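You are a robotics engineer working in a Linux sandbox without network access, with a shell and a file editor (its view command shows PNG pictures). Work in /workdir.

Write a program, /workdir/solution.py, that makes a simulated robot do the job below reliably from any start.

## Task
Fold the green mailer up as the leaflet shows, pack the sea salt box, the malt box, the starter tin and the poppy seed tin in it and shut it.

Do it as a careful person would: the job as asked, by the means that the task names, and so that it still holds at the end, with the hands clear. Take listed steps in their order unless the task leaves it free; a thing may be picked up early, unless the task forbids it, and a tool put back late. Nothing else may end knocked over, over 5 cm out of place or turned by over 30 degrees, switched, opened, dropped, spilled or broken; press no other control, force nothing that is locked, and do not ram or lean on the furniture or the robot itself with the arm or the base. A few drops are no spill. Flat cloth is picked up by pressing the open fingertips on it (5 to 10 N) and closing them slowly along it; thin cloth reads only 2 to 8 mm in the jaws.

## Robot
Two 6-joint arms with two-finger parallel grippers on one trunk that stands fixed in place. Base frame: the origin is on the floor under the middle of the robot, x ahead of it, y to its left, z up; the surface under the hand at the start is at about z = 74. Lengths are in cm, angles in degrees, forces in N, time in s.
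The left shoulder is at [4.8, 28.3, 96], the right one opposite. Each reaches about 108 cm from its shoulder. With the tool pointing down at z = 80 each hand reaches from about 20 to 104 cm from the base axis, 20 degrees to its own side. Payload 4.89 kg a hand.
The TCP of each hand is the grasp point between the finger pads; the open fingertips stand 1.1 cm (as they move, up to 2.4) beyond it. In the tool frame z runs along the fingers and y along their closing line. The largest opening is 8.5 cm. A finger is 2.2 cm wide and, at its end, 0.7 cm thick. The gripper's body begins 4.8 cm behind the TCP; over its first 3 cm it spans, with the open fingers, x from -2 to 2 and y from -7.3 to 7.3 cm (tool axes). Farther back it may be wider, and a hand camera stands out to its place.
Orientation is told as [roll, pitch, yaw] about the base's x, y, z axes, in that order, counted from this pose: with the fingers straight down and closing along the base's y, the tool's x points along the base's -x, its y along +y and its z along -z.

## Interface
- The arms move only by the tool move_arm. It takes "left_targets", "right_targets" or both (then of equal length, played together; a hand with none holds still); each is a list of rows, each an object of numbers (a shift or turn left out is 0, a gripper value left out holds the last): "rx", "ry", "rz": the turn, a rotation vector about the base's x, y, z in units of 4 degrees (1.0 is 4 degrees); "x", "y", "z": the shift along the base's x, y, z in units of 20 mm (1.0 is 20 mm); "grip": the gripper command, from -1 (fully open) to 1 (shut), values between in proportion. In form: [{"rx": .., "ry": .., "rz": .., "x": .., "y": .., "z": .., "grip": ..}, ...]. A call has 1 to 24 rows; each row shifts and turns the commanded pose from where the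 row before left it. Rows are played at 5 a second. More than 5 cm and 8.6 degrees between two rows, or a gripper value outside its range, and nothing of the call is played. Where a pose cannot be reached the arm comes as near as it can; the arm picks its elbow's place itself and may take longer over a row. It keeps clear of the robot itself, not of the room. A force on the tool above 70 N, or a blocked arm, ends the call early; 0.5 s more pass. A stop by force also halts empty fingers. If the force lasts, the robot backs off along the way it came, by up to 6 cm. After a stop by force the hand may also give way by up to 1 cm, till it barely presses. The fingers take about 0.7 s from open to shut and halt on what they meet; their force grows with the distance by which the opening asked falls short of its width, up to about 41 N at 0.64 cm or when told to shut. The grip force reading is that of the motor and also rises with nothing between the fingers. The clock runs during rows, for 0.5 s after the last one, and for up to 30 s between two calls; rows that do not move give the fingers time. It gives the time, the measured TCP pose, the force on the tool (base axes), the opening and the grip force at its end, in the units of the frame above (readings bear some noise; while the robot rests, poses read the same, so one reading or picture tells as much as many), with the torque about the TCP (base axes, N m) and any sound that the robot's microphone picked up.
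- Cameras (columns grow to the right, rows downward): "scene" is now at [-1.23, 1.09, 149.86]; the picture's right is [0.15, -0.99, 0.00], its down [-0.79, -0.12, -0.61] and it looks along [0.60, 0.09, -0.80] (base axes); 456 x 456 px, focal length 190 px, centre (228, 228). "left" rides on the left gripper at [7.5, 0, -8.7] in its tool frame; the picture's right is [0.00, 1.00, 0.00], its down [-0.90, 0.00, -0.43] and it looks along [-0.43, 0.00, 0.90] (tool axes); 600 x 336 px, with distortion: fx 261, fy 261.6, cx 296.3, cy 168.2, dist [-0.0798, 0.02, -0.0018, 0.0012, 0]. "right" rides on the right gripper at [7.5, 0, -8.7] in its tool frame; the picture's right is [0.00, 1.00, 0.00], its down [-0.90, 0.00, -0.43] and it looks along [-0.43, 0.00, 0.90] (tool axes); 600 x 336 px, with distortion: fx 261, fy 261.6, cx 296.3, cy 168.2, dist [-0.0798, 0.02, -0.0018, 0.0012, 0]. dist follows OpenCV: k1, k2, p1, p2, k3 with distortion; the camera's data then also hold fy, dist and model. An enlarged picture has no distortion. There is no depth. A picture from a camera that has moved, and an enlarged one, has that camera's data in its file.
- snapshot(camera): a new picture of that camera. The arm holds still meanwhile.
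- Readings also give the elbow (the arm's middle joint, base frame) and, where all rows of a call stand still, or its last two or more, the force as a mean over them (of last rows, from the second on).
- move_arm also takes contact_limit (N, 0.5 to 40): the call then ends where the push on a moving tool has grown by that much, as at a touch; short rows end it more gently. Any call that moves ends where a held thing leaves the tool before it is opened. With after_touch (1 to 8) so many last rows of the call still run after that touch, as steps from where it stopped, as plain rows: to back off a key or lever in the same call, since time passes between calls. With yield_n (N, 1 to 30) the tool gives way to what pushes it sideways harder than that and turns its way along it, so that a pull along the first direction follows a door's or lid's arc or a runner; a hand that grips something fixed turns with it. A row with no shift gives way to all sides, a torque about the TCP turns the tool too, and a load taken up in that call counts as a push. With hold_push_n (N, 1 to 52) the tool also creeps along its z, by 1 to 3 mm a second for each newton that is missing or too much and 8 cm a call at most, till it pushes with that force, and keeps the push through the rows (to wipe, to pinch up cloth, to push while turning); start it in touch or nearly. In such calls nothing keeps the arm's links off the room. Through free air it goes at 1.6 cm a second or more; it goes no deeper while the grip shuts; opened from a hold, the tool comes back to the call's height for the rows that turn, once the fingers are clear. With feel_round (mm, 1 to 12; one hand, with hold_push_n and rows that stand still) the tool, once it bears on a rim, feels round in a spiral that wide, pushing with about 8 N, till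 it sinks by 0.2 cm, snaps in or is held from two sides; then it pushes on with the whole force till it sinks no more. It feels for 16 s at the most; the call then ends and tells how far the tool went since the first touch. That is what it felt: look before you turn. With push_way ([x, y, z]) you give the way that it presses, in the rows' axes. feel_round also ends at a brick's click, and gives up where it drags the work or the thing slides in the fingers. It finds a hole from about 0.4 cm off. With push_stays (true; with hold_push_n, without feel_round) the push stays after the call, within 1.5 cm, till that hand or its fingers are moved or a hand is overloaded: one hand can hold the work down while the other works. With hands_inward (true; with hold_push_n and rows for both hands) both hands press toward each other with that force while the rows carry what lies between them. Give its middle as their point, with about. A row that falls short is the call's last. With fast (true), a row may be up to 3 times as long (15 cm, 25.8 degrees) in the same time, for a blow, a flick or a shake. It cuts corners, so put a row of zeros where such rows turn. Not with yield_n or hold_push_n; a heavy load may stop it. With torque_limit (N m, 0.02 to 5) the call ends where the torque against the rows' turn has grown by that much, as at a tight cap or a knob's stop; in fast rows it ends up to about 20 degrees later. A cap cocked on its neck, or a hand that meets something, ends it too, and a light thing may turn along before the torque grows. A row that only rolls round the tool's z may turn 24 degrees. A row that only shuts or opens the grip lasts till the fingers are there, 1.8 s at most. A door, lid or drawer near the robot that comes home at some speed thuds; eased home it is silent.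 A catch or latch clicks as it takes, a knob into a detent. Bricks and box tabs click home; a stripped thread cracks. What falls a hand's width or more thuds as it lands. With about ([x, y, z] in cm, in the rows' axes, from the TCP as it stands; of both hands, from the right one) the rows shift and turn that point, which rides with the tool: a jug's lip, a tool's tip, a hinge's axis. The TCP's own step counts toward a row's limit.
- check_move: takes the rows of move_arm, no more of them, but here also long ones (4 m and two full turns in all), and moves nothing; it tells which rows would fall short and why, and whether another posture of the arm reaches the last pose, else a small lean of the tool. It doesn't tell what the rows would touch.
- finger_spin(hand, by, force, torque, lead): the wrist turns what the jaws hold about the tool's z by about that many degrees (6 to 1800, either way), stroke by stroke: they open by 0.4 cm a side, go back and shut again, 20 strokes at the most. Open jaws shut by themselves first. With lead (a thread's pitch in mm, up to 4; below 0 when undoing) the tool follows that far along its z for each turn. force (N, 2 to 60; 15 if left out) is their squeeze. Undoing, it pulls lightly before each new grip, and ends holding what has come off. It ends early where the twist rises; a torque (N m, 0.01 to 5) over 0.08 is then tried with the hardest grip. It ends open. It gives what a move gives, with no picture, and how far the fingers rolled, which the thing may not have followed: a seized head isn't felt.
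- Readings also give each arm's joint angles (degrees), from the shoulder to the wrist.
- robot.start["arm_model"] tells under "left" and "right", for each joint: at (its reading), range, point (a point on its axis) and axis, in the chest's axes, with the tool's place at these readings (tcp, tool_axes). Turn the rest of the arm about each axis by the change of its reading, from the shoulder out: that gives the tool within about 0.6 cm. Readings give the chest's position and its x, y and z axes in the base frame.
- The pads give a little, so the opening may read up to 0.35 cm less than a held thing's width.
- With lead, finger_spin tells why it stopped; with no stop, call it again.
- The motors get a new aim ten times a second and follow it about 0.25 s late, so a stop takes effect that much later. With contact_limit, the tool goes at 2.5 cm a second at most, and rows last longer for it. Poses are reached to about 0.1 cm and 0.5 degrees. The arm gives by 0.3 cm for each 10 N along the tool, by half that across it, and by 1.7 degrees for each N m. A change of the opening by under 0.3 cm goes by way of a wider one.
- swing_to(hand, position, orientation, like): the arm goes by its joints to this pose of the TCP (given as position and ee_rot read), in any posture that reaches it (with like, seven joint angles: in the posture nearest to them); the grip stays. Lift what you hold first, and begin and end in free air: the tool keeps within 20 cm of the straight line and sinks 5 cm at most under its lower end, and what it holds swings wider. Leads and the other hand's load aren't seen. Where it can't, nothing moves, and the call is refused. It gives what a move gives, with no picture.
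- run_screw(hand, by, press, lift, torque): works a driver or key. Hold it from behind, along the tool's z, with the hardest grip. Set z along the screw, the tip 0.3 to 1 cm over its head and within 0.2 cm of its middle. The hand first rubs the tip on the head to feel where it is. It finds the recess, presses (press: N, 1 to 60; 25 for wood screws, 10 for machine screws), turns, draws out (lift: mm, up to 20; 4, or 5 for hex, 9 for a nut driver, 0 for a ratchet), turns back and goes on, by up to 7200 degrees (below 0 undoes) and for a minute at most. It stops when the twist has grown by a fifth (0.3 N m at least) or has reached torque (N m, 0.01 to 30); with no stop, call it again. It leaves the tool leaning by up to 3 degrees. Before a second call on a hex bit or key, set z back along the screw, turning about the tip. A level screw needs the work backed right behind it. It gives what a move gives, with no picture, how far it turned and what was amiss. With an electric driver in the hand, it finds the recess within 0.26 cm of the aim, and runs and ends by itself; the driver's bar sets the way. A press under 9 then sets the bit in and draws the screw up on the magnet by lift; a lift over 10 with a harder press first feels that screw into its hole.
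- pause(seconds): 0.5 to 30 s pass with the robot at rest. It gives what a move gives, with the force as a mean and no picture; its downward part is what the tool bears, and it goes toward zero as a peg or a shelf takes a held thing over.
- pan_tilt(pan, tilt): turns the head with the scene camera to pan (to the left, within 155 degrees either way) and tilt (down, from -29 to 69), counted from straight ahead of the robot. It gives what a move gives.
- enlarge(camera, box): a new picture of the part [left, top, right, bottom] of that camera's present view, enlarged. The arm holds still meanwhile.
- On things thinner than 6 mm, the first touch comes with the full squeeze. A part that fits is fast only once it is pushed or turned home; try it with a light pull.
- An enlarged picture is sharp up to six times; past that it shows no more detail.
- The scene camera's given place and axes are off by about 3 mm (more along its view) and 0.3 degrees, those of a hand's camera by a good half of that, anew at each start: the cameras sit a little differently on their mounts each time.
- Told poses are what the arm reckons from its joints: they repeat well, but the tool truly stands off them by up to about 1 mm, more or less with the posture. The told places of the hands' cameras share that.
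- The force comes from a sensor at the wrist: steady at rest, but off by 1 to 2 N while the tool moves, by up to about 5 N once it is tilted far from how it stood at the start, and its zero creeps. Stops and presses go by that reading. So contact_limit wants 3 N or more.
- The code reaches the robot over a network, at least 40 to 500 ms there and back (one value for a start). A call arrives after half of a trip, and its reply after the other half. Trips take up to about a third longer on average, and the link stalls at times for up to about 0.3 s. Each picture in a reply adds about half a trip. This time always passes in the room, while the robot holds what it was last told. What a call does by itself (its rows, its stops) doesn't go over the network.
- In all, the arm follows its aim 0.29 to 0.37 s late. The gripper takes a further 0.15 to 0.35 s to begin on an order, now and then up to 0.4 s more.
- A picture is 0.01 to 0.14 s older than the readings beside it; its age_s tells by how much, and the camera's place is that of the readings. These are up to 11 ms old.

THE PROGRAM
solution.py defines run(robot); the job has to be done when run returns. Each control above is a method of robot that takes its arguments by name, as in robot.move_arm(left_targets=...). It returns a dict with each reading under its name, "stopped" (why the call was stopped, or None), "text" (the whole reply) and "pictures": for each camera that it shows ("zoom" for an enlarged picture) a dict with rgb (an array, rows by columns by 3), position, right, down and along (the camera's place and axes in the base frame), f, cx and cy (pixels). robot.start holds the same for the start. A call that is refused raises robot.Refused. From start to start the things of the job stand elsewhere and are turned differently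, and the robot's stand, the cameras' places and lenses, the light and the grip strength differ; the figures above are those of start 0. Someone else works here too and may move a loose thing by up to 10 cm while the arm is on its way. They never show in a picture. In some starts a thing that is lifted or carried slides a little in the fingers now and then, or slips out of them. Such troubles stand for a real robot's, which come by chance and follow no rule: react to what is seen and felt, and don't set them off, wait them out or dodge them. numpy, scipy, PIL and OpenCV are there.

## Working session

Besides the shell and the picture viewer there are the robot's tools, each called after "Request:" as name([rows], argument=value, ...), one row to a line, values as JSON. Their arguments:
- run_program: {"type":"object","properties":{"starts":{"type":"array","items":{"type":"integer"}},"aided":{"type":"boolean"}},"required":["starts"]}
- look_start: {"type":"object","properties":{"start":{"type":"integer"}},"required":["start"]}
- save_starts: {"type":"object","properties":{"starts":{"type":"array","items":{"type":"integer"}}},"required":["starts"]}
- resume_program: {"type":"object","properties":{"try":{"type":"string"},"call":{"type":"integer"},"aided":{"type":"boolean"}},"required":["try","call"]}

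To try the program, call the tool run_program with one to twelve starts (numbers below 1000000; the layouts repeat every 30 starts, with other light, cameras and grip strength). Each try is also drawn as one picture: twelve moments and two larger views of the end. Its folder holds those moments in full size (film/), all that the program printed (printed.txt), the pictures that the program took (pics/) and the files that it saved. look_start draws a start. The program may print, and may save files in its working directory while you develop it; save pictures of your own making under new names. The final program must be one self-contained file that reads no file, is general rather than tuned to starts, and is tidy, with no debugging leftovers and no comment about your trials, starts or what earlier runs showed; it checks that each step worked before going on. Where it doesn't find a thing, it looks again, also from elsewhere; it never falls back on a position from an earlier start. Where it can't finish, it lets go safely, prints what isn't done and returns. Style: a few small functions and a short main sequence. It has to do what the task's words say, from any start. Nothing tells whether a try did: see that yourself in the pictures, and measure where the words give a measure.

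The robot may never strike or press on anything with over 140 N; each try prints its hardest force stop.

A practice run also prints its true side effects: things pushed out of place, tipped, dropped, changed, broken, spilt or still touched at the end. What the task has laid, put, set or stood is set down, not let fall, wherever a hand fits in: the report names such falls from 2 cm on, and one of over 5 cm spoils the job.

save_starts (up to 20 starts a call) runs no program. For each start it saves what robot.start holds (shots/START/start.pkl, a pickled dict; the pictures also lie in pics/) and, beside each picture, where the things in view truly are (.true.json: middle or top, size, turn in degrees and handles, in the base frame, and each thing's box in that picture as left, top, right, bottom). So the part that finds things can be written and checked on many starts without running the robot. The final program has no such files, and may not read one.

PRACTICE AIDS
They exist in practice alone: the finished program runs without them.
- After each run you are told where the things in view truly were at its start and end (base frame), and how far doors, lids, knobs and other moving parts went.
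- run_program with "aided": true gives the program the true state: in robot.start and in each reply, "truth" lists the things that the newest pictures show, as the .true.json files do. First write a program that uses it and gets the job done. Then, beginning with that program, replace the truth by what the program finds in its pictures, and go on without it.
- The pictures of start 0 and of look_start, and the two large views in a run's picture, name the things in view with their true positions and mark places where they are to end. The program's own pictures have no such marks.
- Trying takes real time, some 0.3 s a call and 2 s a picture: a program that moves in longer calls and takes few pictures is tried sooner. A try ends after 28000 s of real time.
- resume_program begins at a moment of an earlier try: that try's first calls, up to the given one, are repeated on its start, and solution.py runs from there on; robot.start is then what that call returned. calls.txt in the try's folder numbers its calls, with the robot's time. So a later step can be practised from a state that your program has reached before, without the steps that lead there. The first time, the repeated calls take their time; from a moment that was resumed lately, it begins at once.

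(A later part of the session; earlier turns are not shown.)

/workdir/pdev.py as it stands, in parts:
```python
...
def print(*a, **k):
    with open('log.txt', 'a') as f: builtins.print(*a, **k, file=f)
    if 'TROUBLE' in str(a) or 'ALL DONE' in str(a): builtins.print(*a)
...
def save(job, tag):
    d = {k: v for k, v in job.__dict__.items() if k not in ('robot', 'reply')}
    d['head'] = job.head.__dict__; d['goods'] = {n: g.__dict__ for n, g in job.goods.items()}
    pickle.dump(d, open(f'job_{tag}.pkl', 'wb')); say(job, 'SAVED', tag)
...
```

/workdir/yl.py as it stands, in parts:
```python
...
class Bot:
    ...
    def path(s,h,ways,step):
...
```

```bash
cd /workdir; for d in runs/136_*; do echo "== $d"; cat $d/printed.txt | tail -8; ls $d/pics | grep png | sed -E 's/^[0-9]+_//; s/\.png//' | cut -c1 | tr -d '\n'; echo; done
```

```text
== runs/136_start2000
The mailer is folded, packed and shut.
lrsszrrzzzzzzzzzzzzzzzzzzzzzzzzzzzzzzzzzzzllzllzzzlllzzzllzlzzzzrrzrzzzzllzlzzzzrrzrzzzzzzzrzr
== runs/136_start2007
The mailer is folded, packed and shut.
lrsszllzzzzllzzzzzzzzzzzzzzzzzzzzzzzzzzzzzzzzzzzzzzzzzzzzzzllzlzzzzrrzrzzzzllzlzzzzrrzrzzzzzzzrzr
== runs/136_start933
The mailer is folded, packed and shut.
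lrsszllzzzzrrzzzzzzzzzzzzzzzzzzzzzzzzzzzzzzzzzzzzzzzzzzllzlzzzzrrzrzzzzllzlzzzzrrzrzzzzzzzrzr
== runs/136_start940
The mailer is folded, packed and shut.
lrsszllzzzzzzzzzzzzzzzzzzzzzzzzzzzzzzzzzzzzzzzllzlzzzzrrzrzzzzllzlzzzzrrzrzzzzzzzrzr
== runs/136_start947
The mailer is folded, packed and shut.
lrsszrrzzzzzzzzzzzzzzzzzzzzzzzzzzzzzzzllzlzzzzrrzrzzzzllzlzzzzrrrzrzzzzzzzrzr
== runs/136_start954
The mailer is folded, packed and shut.
lrsszllzzzzrrzzzzzzzzzzzzzzzzzzzzzzzzzzzzzzzzzzzzzzzzzzzzzzzzzzllzlzzzzrrzrzzzzllzlzzzzrrzrzzzzzzzrzr
== runs/136_start961
The mailer is folded, packed and shut.
lrsszllzzzzzzzzzzzzzzzzzzzzzzzzzzzzzzzllzlzzzzrrzrzzzzllzlzzzzrrzrzzzzzzzrzr
== runs/136_start968
The mailer is folded, packed and shut.
lrsszrrzzzzrrzzzzzzzzzzzzzzzzzzzzzzzzzzzzzzzzzzzzzzllzlzzzzrrzrzzzzllzlzzzzrrzrzzzzzzzrzr
== runs/136_start975
The mailer is folded, packed and shut.
lrsszrrzzzzzzzzzzzzrrrrzzzzzzzzzzzzzzzzzzzzzzllzlzzzzrrzrzzzzllzlzzzzrrzrzzzzzzzrzr
== runs/136_start982
The mailer is folded, packed and shut.
lrsszrrzzzzllzzzzzzzzzzzzzzzzzzzzzzzzzzzzzzllzlzzzzrrzrzzzzllzlzzzzrrzrzzzzzzzrzr
== runs/136_start989
The mailer is folded, packed and shut.
lrsszrrzzzzzzzzzzzzllzzzzzzzzzzzzzzzzzzzzzzllzlzzzzrrrrzrzzzzllzlzzzzrrzrzzzzzzzrzr
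== runs/136_start996
The mailer is folded, packed and shut.
lrsszrrzzzzlllzzzllzzzzzzzzzzzzzzzzzzzzzzzzzzzzzzzzllzlzzzzrrzrzzzzllzlzzzzrrzrzzzzzzzrzr
```

```bash
cd /workdir; cat > /tmp/sheet136.py <<'E'
import glob, os
from PIL import Image, ImageDraw
ds = sorted(glob.glob('runs/136_*'), key=lambda d:int(d.split('start')[1]))
for name, idx in (('packed', -7), ('end', -1)):
    W=440
    sheet = Image.new('RGB', (4*W, 3*W))
    for k,d in enumerate(ds):
        z = sorted(glob.glob(d+'/pics/*_zoom.png'))
        im = Image.open(z[idx]).convert('RGB')
        im.thumbnail((W,W))
        if max(im.size) < W:
            s = W/max(im.size); im = im.resize((int(im.size[0]*s), int(im.size[1]*s)))
        ImageDraw.Draw(im).text((4,4), d.split('start')[1]+' '+os.path.basename(z[idx]), fill=(255,0,0))
        sheet.paste(im, ((k%4)*W, (k//4)*W))
    sheet.save('/tmp/s136_%s.png' % name)
E
python3 /tmp/sheet136.py; ls -la /tmp/s136_*
```

```text
-rw-r--r-- 1 agent agent 2883639 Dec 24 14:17 /tmp/s136_end.png
-rw-r--r-- 1 agent agent 2896575 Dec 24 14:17 /tmp/s136_packed.png
```

View /tmp/s136_packed.png

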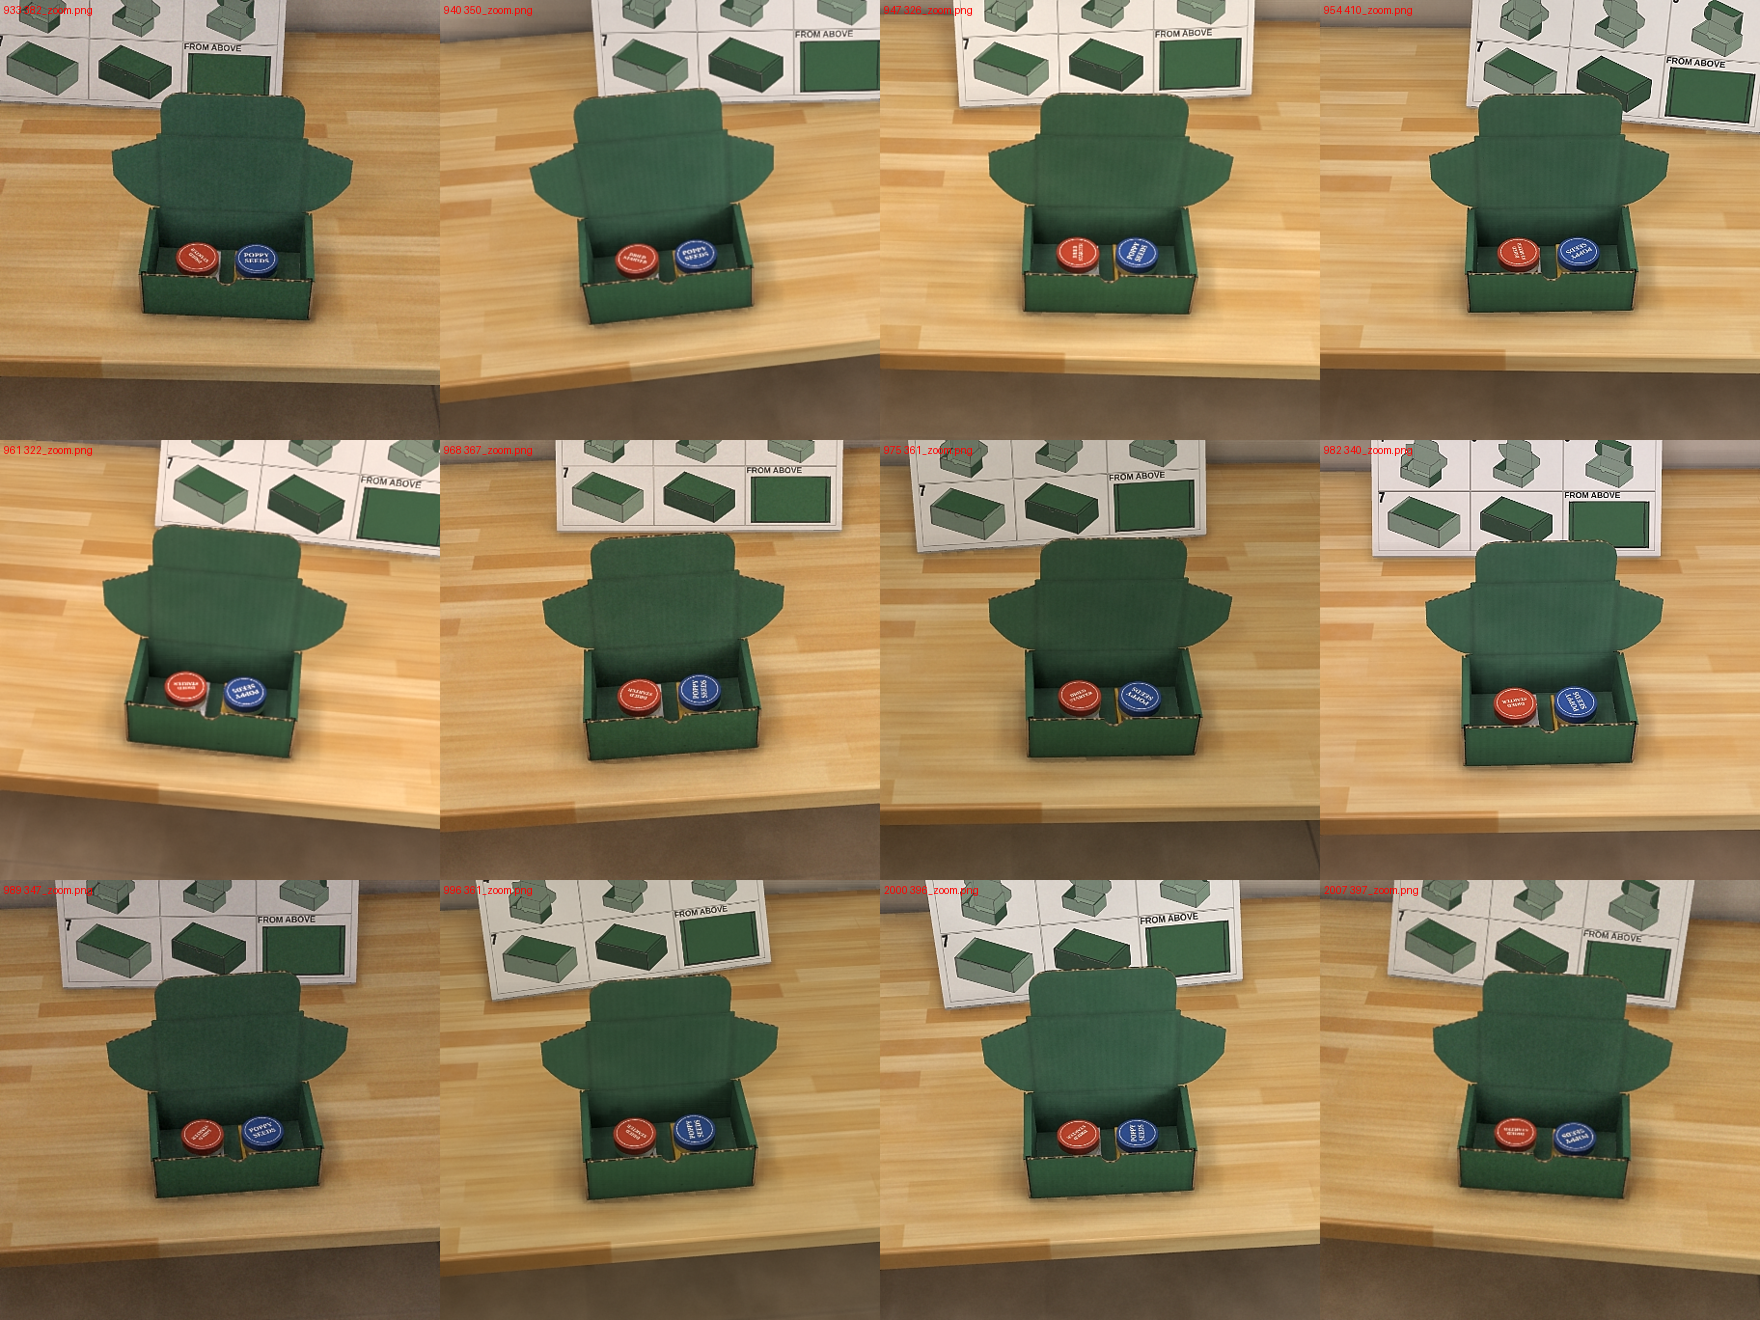

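View /tmp/s136_end.png

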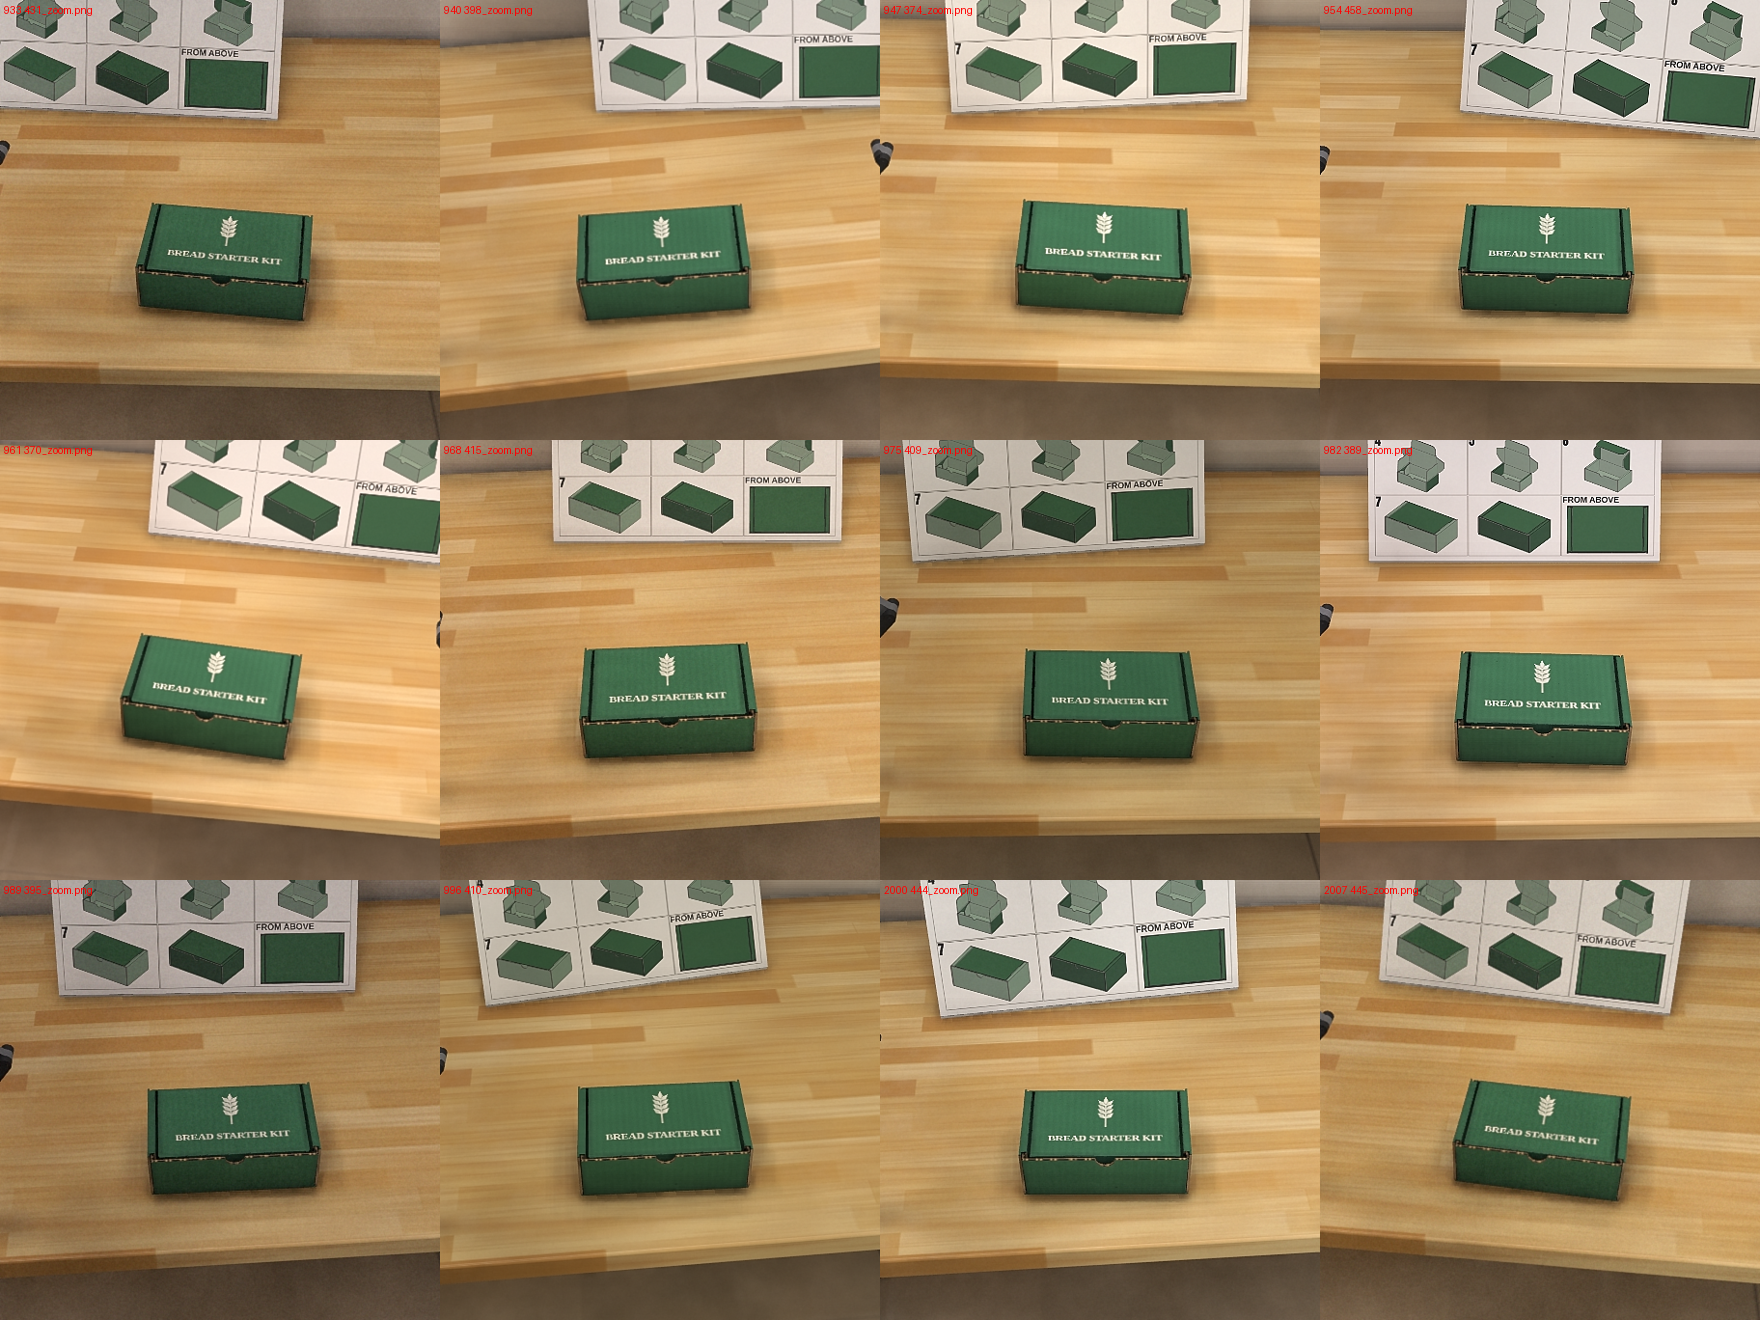

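```bash
cd /workdir; for s in 947 975 989 996 2000; do echo "== $s"; ls runs/136_start$s/pics | grep -E '(left|right).png' | tr '\n' ' '; echo; done; head -5 runs/136_start947/calls.txt | cut -c1-200; grep -n "def grip_good\|def pick\|def carry\|def set_aside\|def look_close\|def fetch\|^def " solution.py | sed -n 1,200p | tr '\n' ';' | cut -c1-6000
```

```text
== 947
000_left.png 000_right.png 007_right.png 011_right.png 207_left.png 212_left.png 226_left.png 239_right.png 243_right.png 257_right.png 269_left.png 273_left.png 287_left.png 298_right.png 302_right.png 306_right.png 320_right.png 371_right.png 382_right.png 
== 975
000_left.png 000_right.png 007_right.png 011_right.png 058_right.png 062_right.png 068_right.png 072_right.png 236_left.png 240_left.png 254_left.png 266_right.png 270_right.png 284_right.png 296_left.png 300_left.png 314_left.png 331_right.png 342_right.png 355_right.png 406_right.png 417_right.png 
== 989
000_left.png 000_right.png 007_right.png 011_right.png 055_left.png 059_left.png 223_left.png 228_left.png 242_left.png 255_right.png 259_right.png 263_right.png 268_right.png 282_right.png 294_left.png 298_left.png 312_left.png 323_right.png 327_right.png 341_right.png 392_right.png 403_right.png 
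== 996
000_left.png 000_right.png 007_right.png 011_right.png 025_left.png 030_left.png 034_left.png 045_left.png 050_left.png 248_left.png 252_left.png 266_left.png 279_right.png 283_right.png 297_right.png 309_left.png 313_left.png 327_left.png 338_right.png 342_right.png 356_right.png 407_right.png 418_right.png 
== 2000
000_left.png 000_right.png 007_right.png 011_right.png 219_left.png 223_left.png 233_left.png 236_left.png 247_left.png 251_left.png 255_left.png 273_left.png 277_left.png 291_left.png 302_right.png 307_right.png 321_right.png 332_left.png 336_left.png 350_left.png 367_right.png 377_right.png 391_right.png 441_right.png 451_right.png 
1 0.1 s snapshot
2 2.5 s move_arm
3 2.6 s enlarge
4 9.1 s move_arm
5 10.3 s move_arm
30:def check(passed, otherwise):;37:def vec(*values):;41:def cos_sin(angle):;45:def wrap(angle, period=360):;49:def turn(x=0.0, y=0.0, z=0.0):;54:def turn_between(first, second):;58:def tool(camera=-90, lean_u=0, lean_v=0):;63:def finger_length(opening):;68:def against(point, normal, axes, gap=0.15):;195:def mailer_panels():;223:def along_outline(corners, spacing=0.4):;240:def frames(mailer):;252:def outlines(mailer):;284:def sample(image, pixels):;288:def hull(points):;292:def draw(shape, polygons):;299:def without_specks(mask, size=7):;303:def tints(rgb):;309:def greenness(rgb):;315:def is_grey(red, yellow, level):;319:def is_white(red, yellow, level):;323:def shows_card(picture, points):;327:def silhouette(picture, mailer):;345:def find_edges(green, pixels, normals, span):;357:def fit_mailer(picture, guess, free, span=16):;388:def find_fold(picture, mailer, fold, angles):;406:def on_grid(points):;410:def colour_gains(picture):;417:def search_mailer(picture, guess, turns):;431:def find_table_edge(picture, height, y):;470:def fit_good(picture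, name, patch, floor, doubt):;487:def patches(picture, colour, scale):;498:def find_good(picture, name, floor, near, within):;552:def views_from_above(job):;561:def locate_blank(job):;573:def calibrate(job):;595:def apart(first, second):;601:def edge_x(job, y):;605:def survey(job, names):;621:def map_table(job, pictures):;644:def distance_to(mask):;654:def obstacles(job, but):;664:def clearance(points, pose):;676:def leaning(bearing, lean):;681:def side_of(job, name):;685:def grip_point(job, good, lean):;691:def suits_tray(good, lean, width):;695:def choose_grasp(job, side, good):;713:def travel(job, side, pose, **options):;726:def pick_up(job, side, name):;757:def holds(job, side, width):;761:def put_down(job, side, point, width):;769:def free_spot(job, side, name, needed):;781:def set_aside(job, side, name, grasp, needed):;800:def pivot(mailer):;805:def blank_about(point, yaw):;810:def corner_point(blank, corner, offset=(1.4, 1.1)):;815:def stroke(blank, shift, spin):;821:def overreach(side, x, y):;826:def strain(job, blank, corners, shifts):;835:def plan_turn(job, blank, goal):;859:def plan_stroke(job, blank, goal):;873:def in_place(blank, goal):;878:def plan_slide(job, goal):;887:def area_round(mailer, *boxes):;893:def area_needed(poses):;899:def in_the_way(job, needed):;904:def choose_goal(job):;917:def slide_blank(job, corners, poses):;949:def place_blank(job):;974:def hand(side, swing=0, out=0, ahead=0):;979:def stand_by(job, sides=HAND):;984:def observe(job, *folds):;1004:def behind_back_wall(side, angle, radius=19, u=5.8):;1011:def raise_back_wall(job, side):;1031:def crease_back_wall(job, side, beyond):;1057:def fold_back_wall(job):;1074:def outside_front_wall(angle, radius=4.8):;1079:def pinch(job, side, thickness):;1088:def let_go(job, side):;1093:def pinch_front_wall(job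, side):;1100:def fold_front_wall(job):;1120:def behind_ear(side, end, angle):;1129:def fold_ears(job, side):;1146:def under_side_wall(side, angle):;1151:def straighten_back_wall(job, side):;1162:def get_under_side_wall(job, side):;1175:def raise_side_wall(job, side):;1191:def astride(side, inner, outer):;1204:def roll_side_wall(job, side, stages):;1221:def sprung_open(job, side):;1228:def press_tabs_home(job, side):;1238:def lock_side_wall(job, side):;1254:def hand_over(job, side):;1262:def fold_side_walls(job):;1279:def choose_slot(job, side, good):;1299:def carry_in(job, side, name, grasp):;1319:def in_tray(job, good):;1323:def find_in_tray(job, side, name):;1336:def pack_good(job, name):;1358:def pack_goods(job):;1368:def on_lid(tilt, u, inward, along):;1373:def round_lid(side, u, inner, outer, along, tilt=-5):;1381:def behind_wing(side, angle):;1389:def behind_flap(tilt, angle):;1395:def round_flap(tilt, angle, radius=1.8):;1401:def behind_lid(tilt):;1406:def fold_wing(job, side):;1417:def flap_stands_up(job):;1423:def fold_flap_and_left_wing(job):;1439:def fold_right_wing(job):;1452:def tuck_flap(job):;1474:def lid_gap(job):;1486:def shut_lid(job):;1501:def square_front_wall(job):;1518:def withdraw(job):;1531:def attempt(job, step, times):;1556:def run(robot):;
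```

```bash
cd /workdir; sed -n 713,798p solution.py; sed -n 1299,1366p solution.py; cat > /tmp/extra136.py <<'E'
from PIL import Image, ImageDraw
rows = {947:['298_right','302_right','306_right','320_right'],
        975:['058_right','062_right','068_right','072_right'],
        989:['255_right','259_right','263_right','268_right'],
        996:['025_left','030_left','034_left','045_left'],
        2000:['219_left','223_left','233_left','236_left'],
        '2000b':['247_left','251_left','255_left','273_left']}
W,H=450,252
sheet=Image.new('RGB',(4*W,len(rows)*H))
for r,(s,ns) in enumerate(rows.items()):
    for c,n in enumerate(ns):
        im=Image.open('runs/136_start%s/pics/%s.png'%(str(s).rstrip('b'),n)).convert('RGB').resize((W,H))
        ImageDraw.Draw(im).text((4,4),'%s %s'%(s,n),fill=(255,0,0))
        sheet.paste(im,(c*W,r*H))
sheet.save('/tmp/extra136.png')
E
python3 /tmp/extra136.py
```

```text
def travel(job, side, pose, **options):
    """Go to a pose over the table, round the outside of the mailer if that stands up."""
    start, end = job.tip(side), pose[0]
    ways = []
    if np.linalg.norm((end - start)[:2]) > 6 or np.linalg.norm(turn_between(job.orientation(side), pose[1])) > 45:
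        height = max(end[2], min(start[2], 9), CARRY_HEIGHT)
        first, last = vec(*start[:2], max(start[2], height)), vec(*end[:2], height)
        out, back = (vec(side * max(side * u, 25 if job.mailer.get('back') else 0), v, z) for u, v, z in (first, last))
        lean = np.degrees(np.arccos(-max(job.orientation(side)[2, 2], pose[1][2, 2], -0.99)))
        ways = [first, out, [None, leaning(-90, lean)], back, [None, *pose[1:]], last]
    return job.go(side, ways + [pose], **options)


def pick_up(job, side, name):
    """Grip a thing after a close look at it. Returns the grasp, or None if it was not gripped."""
    height, been_near = 9, False
    for _ in range(6):
        good = job.goods[name]
        grasp = choose_grasp(job, side, good)
        if grasp is None:
            return None
        bearing, lean, width = grasp
        axes = leaning(bearing, lean)
        travel(job, side, [grip_point(job, good, lean) - height * axes[:, 2], axes, width + 2.2])
        seen = find_good(job.look_from(side), name, good.centre[2] - good.size[2] / 2, good.centre, 14)
        if seen is None and height == 9:
            return None
        job.goods[name], been_near = seen or good, been_near or height < 9
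        if been_near and seen and np.linalg.norm(seen.centre - good.centre) < 0.7:
            break
        height = 3.8 if seen else 9
    else:
        return None
    point = grip_point(job, seen, lean)
    job.go(side, [point - 2.5 * axes[:, 2], point], 0.6, contact_limit=6)
    if job.tip(side)[2] < point[2] + 0.4:
        job.grip(side, 0)
        if abs(job.width(side) - width + 0.15) < 0.5:
            return grasp
        job.grip(side, width + 2.2)
    job.go(side, [job.drawn_back(side, 9)])
    return None


def holds(job, side, width):
    return job.width(side) > width - 1


def put_down(job, side, point, width):
    """Lower what the hand still holds till it stands, let go and draw back."""
    if holds(job, side, width):
        job.go(side, [point - (0, 0, 0.7)], 0.3, carrying=True, contact_limit=4)
        job.grip(side, width + 0.6, yielding=True)
        job.go(side, [job.drawn_back(side, 9)])


def free_spot(job, side, name, needed):
    """The nearest place to set a thing down, away from the area that is needed."""
    others = [hull(on_grid(good.corners)) for key, good in job.goods.items() if key != name]
    room = np.min([distance_to(needed) - 5, distance_to(~job.bare) - 5, distance_to(job.tall) - 8.5,
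                   distance_to(draw(GRID.shape, others)) - 6, 90 - GRID[..., 0],
                   side * job.to_mailer(GRID)[..., 0] - 15], axis=0)
    way = np.linalg.norm((GRID - job.goods[name].centre)[..., :2], axis=-1)
    best = (np.minimum(room, 0.5) - way / 40).argmax()
    check(room.flat[best] > -2.5, f'there is no room to set the {name} aside')
    return job.to_mailer(GRID.reshape(-1, 3)[best] + (0, 0, TABLE))


def set_aside(job, side, name, grasp, needed):
    """Put the held thing down on free table, a box with its long side toward the robot."""
    _, lean, width = grasp
    good, spot = job.goods[name], free_spot(job, side, name, needed) + (0, 0, GRIP_HEIGHT)
    bearing = -90 + 70 * side if width > good.size[1] else -90
    travel(job, side, [spot + (0, 0, 2.5), leaning(bearing, lean), 0], carrying=True)
    put_down(job, side, job.tip(side) * (1, 1, 0) + (0, 0, GRIP_HEIGHT), width)


# ---------------------------------------------------------------- sliding the blank into place

OVERHANG = 7.0   # from the middle of the base to the table's edge, when the folding begins
DRAW_IN = 5.0    # how far the mailer is moved on to the table once its front wall stands
FOLDED = 19, 20, 8   # the room that the folded mailer and the hands take: half width, half depth and middle v
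FRONT_CORNER = {side: vec(14 * side, -5.55, 0) for side in HAND}
BACK_CORNER = {side: vec(14 * side, 5.55, 0) for side in HAND}
FLAP_CORNER = {side: vec(8.2 * side, 21.5, 0) for side in HAND}

def carry_in(job, side, name, grasp):
    """Take the held thing low over the table, then over the side wall and down. Tell whether it may be in the tray."""
    _, lean, width = grasp
    travel(job, side, [vec(23 * side, -1, CARRY_HEIGHT), leaning(-90, lean), 0], carrying=True)
    if not holds(job, side, width):
        return False
    observe(job)
    point = choose_slot(job, side, job.goods[name]) + (0, 0, GRIP_HEIGHT)
    beside, above = vec(17 * side, -1, OVER_WALL), vec(point[0], point[1] - 0.7, OVER_WALL)
    job.go(side, [[beside, leaning(-90, lean)], above], 2.5, carrying=True)
    if holds(job, side, width):
        job.go(side, [point + (0, -0.1, 1.2)], 0.4, carrying=True, contact_limit=8)
    if holds(job, side, width) and job.tip(side)[2] > point[2] + 2.5:
        job.go(side, [above, beside], 2.5, carrying=True)
        set_aside(job, side, name, grasp, area_round(job.mailer, FOLDED))
        return False
    put_down(job, side, point, width)
    return True


def in_tray(job, good):
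    return good is not None and np.all(abs(job.to_mailer(good.centre)) < (8, 5, 5))


def find_in_tray(job, side, name):
    """Look into the tray for a thing, from one place after another."""
    job.go(side, [np.maximum(job.tip(side), (-99, -99, 10))])
    for u, v in ((2, 0.5), (0, 3)):
        job.go(side, [[vec(side * u, v, 11), leaning(-90, 8), 8.5]])
        picture = job.look_from(side)
        seen = [find_good(picture, name, TABLE + level, job.to_robot(vec(0, 0, level)), 9) for level in (0.3, 2.2)]
        seen = [good for good in seen if in_tray(job, good)]
        if seen:
            return min(seen, key=lambda good: good.misfit)
    return None


def pack_good(job, name):
    """Bring a thing into the tray, and return it as it is seen to lie there."""
    inside = None
    for _ in range(8):
        job.park()
        observe(job)
        if in_tray(job, inside):
            return inside
        survey(job, [name])
        if in_tray(job, job.goods[name]):
            return job.goods[name]
        side = side_of(job, name)
        grasp = pick_up(job, side, name)
        inside = None
        if grasp and not suits_tray(job.goods[name], *grasp[1:]):
            set_aside(job, side, name, grasp, area_round(job.mailer, FOLDED))
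        elif grasp and carry_in(job, side, name, grasp):
            inside = find_in_tray(job, side, name)
        travel(job, side, [vec(27 * side, -8, 14), hand(side), 0])
    raise Trouble(f'the {name} could not be packed')


def pack_goods(job):
    """Stand the boxes on the tray's floor and the tins on the boxes."""
    for name in list(COLOURS)[len(job.packed):]:
        good = pack_good(job, name)
        job.packed.append(job.to_mailer(good.corners))
        del job.goods[name]


# ---------------------------------------------------------------- shutting
```

View /tmp/extra136.png

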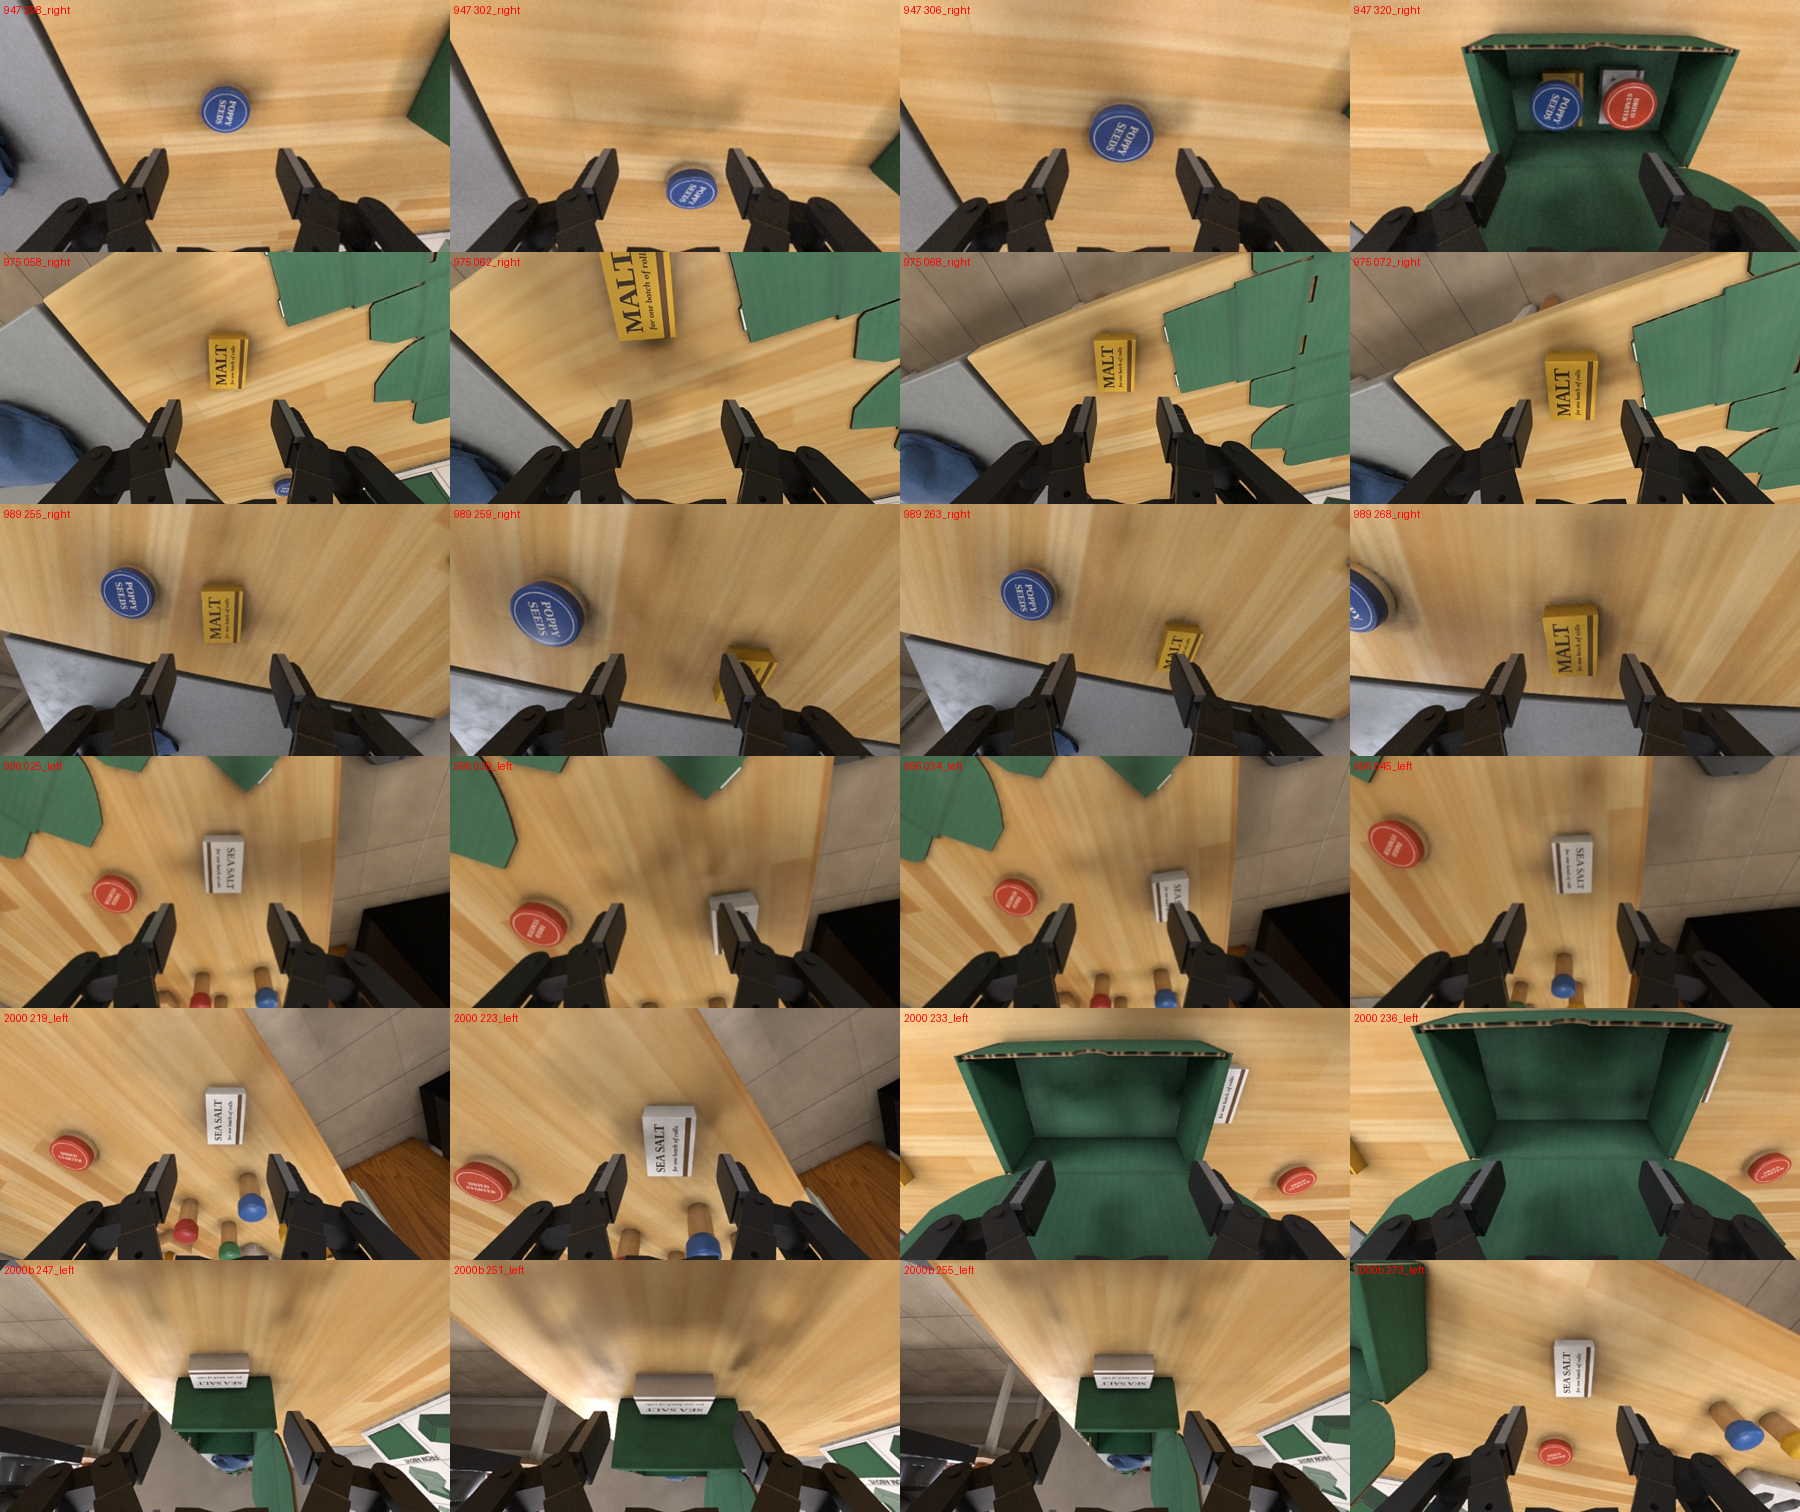

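```bash
cd /workdir; sed -n 219,292p runs/136_start2000/calls.txt | tr '\n' ';'; echo; grep -n "^OVER_WALL\|^CARRY_HEIGHT\|^GRIP_HEIGHT" solution.py; python3 - <<'E'
import glob,os,re
for d in sorted(glob.glob('/workdir/runs/136_*')):
    calls=[l.split() for l in open(d+'/calls.txt')]
    pics=sorted(p for p in os.listdir(d+'/pics') if re.search('(left|right).png',p) and not p.startswith('000'))
    out=[]
    for p in pics:
        n=int(p[:3])
        if n>130: continue
        k=0
        while calls[n+k][3]=='move_arm': k+=1
        out.append((p[:5],k))
    print(d.split('start')[1],out)
E
```

```text
219 449.6 s move_arm;220 451.5 s move_arm;221 454.2 s move_arm;222 456.1 s move_arm;223 457.6 s move_arm;224 462.7 s move_arm;225 465.1 s move_arm;226 465.3 s enlarge;227 465.7 s enlarge;228 466.0 s enlarge;229 466.4 s check_move;230 471.1 s move_arm;231 472.4 s move_arm;232 472.5 s snapshot;233 472.9 s check_move;234 474.1 s move_arm;235 475.4 s move_arm;236 475.6 s snapshot;237 478.2 s move_arm;238 480.2 s move_arm;239 481.7 s move_arm;240 481.9 s enlarge;241 485.0 s move_arm;242 490.2 s move_arm;243 492.2 s move_arm;244 493.9 s move_arm;245 495.3 s move_arm;246 496.4 s move_arm;247 498.3 s move_arm;248 499.6 s move_arm;249 499.8 s snapshot;250 504.4 s move_arm;251 506.9 s move_arm;252 507.0 s enlarge;253 508.5 s move_arm;254 508.7 s enlarge;255 509.0 s enlarge;256 509.3 s enlarge;257 509.7 s check_move;258 514.6 s move_arm;259 515.8 s move_arm;260 516.0 s snapshot;261 516.4 s check_move;262 517.7 s move_arm;263 518.9 s move_arm;264 519.1 s snapshot;265 521.7 s move_arm;266 523.8 s move_arm;267 526.8 s move_arm;268 527.0 s enlarge;269 530.0 s move_arm;270 535.3 s move_arm;271 537.3 s move_arm;272 539.7 s move_arm;273 541.1 s move_arm;274 542.2 s move_arm;275 544.1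 s move_arm;276 545.4 s move_arm;277 545.6 s snapshot;278 550.2 s move_arm;279 552.2 s move_arm;280 552.4 s enlarge;281 553.8 s move_arm;282 554.0 s enlarge;283 554.5 s enlarge;284 554.7 s enlarge;285 555.1 s check_move;286 560.3 s move_arm;287 561.6 s move_arm;288 561.7 s snapshot;289 562.0 s check_move;290 563.3 s move_arm;291 564.5 s move_arm;292 564.7 s snapshot;
650:GRIP_HEIGHT = 0.55
651:CARRY_HEIGHT = 3.5
1276:OVER_WALL = 10.5   # high enough for a thing that has slid in the fingers
2000 [('007_r', 1), ('011_r', 1)]
2007 [('007_l', 1), ('011_l', 1), ('024_l', 6), ('028_l', 2)]
933 [('007_l', 1), ('011_l', 1), ('024_r', 6), ('029_r', 1)]
940 [('007_l', 1), ('011_l', 1)]
947 [('007_r', 1), ('011_r', 1)]
954 [('007_l', 1), ('011_l', 1), ('024_r', 7), ('028_r', 3)]
961 [('007_l', 1), ('011_l', 1)]
968 [('007_r', 1), ('011_r', 1), ('024_r', 6), ('028_r', 2)]
975 [('007_r', 1), ('011_r', 1), ('058_r', 6), ('062_r', 2), ('068_r', 5), ('072_r', 1)]
982 [('007_r', 1), ('011_r', 1), ('025_l', 6), ('030_l', 1)]
989 [('007_r', 1), ('011_r', 1), ('055_l', 1), ('059_l', 6)]
996 [('007_r', 1), ('011_r', 1), ('025_l', 2), ('030_l', 0), ('034_l', 2), ('045_l', 3), ('050_l', 0)]
```

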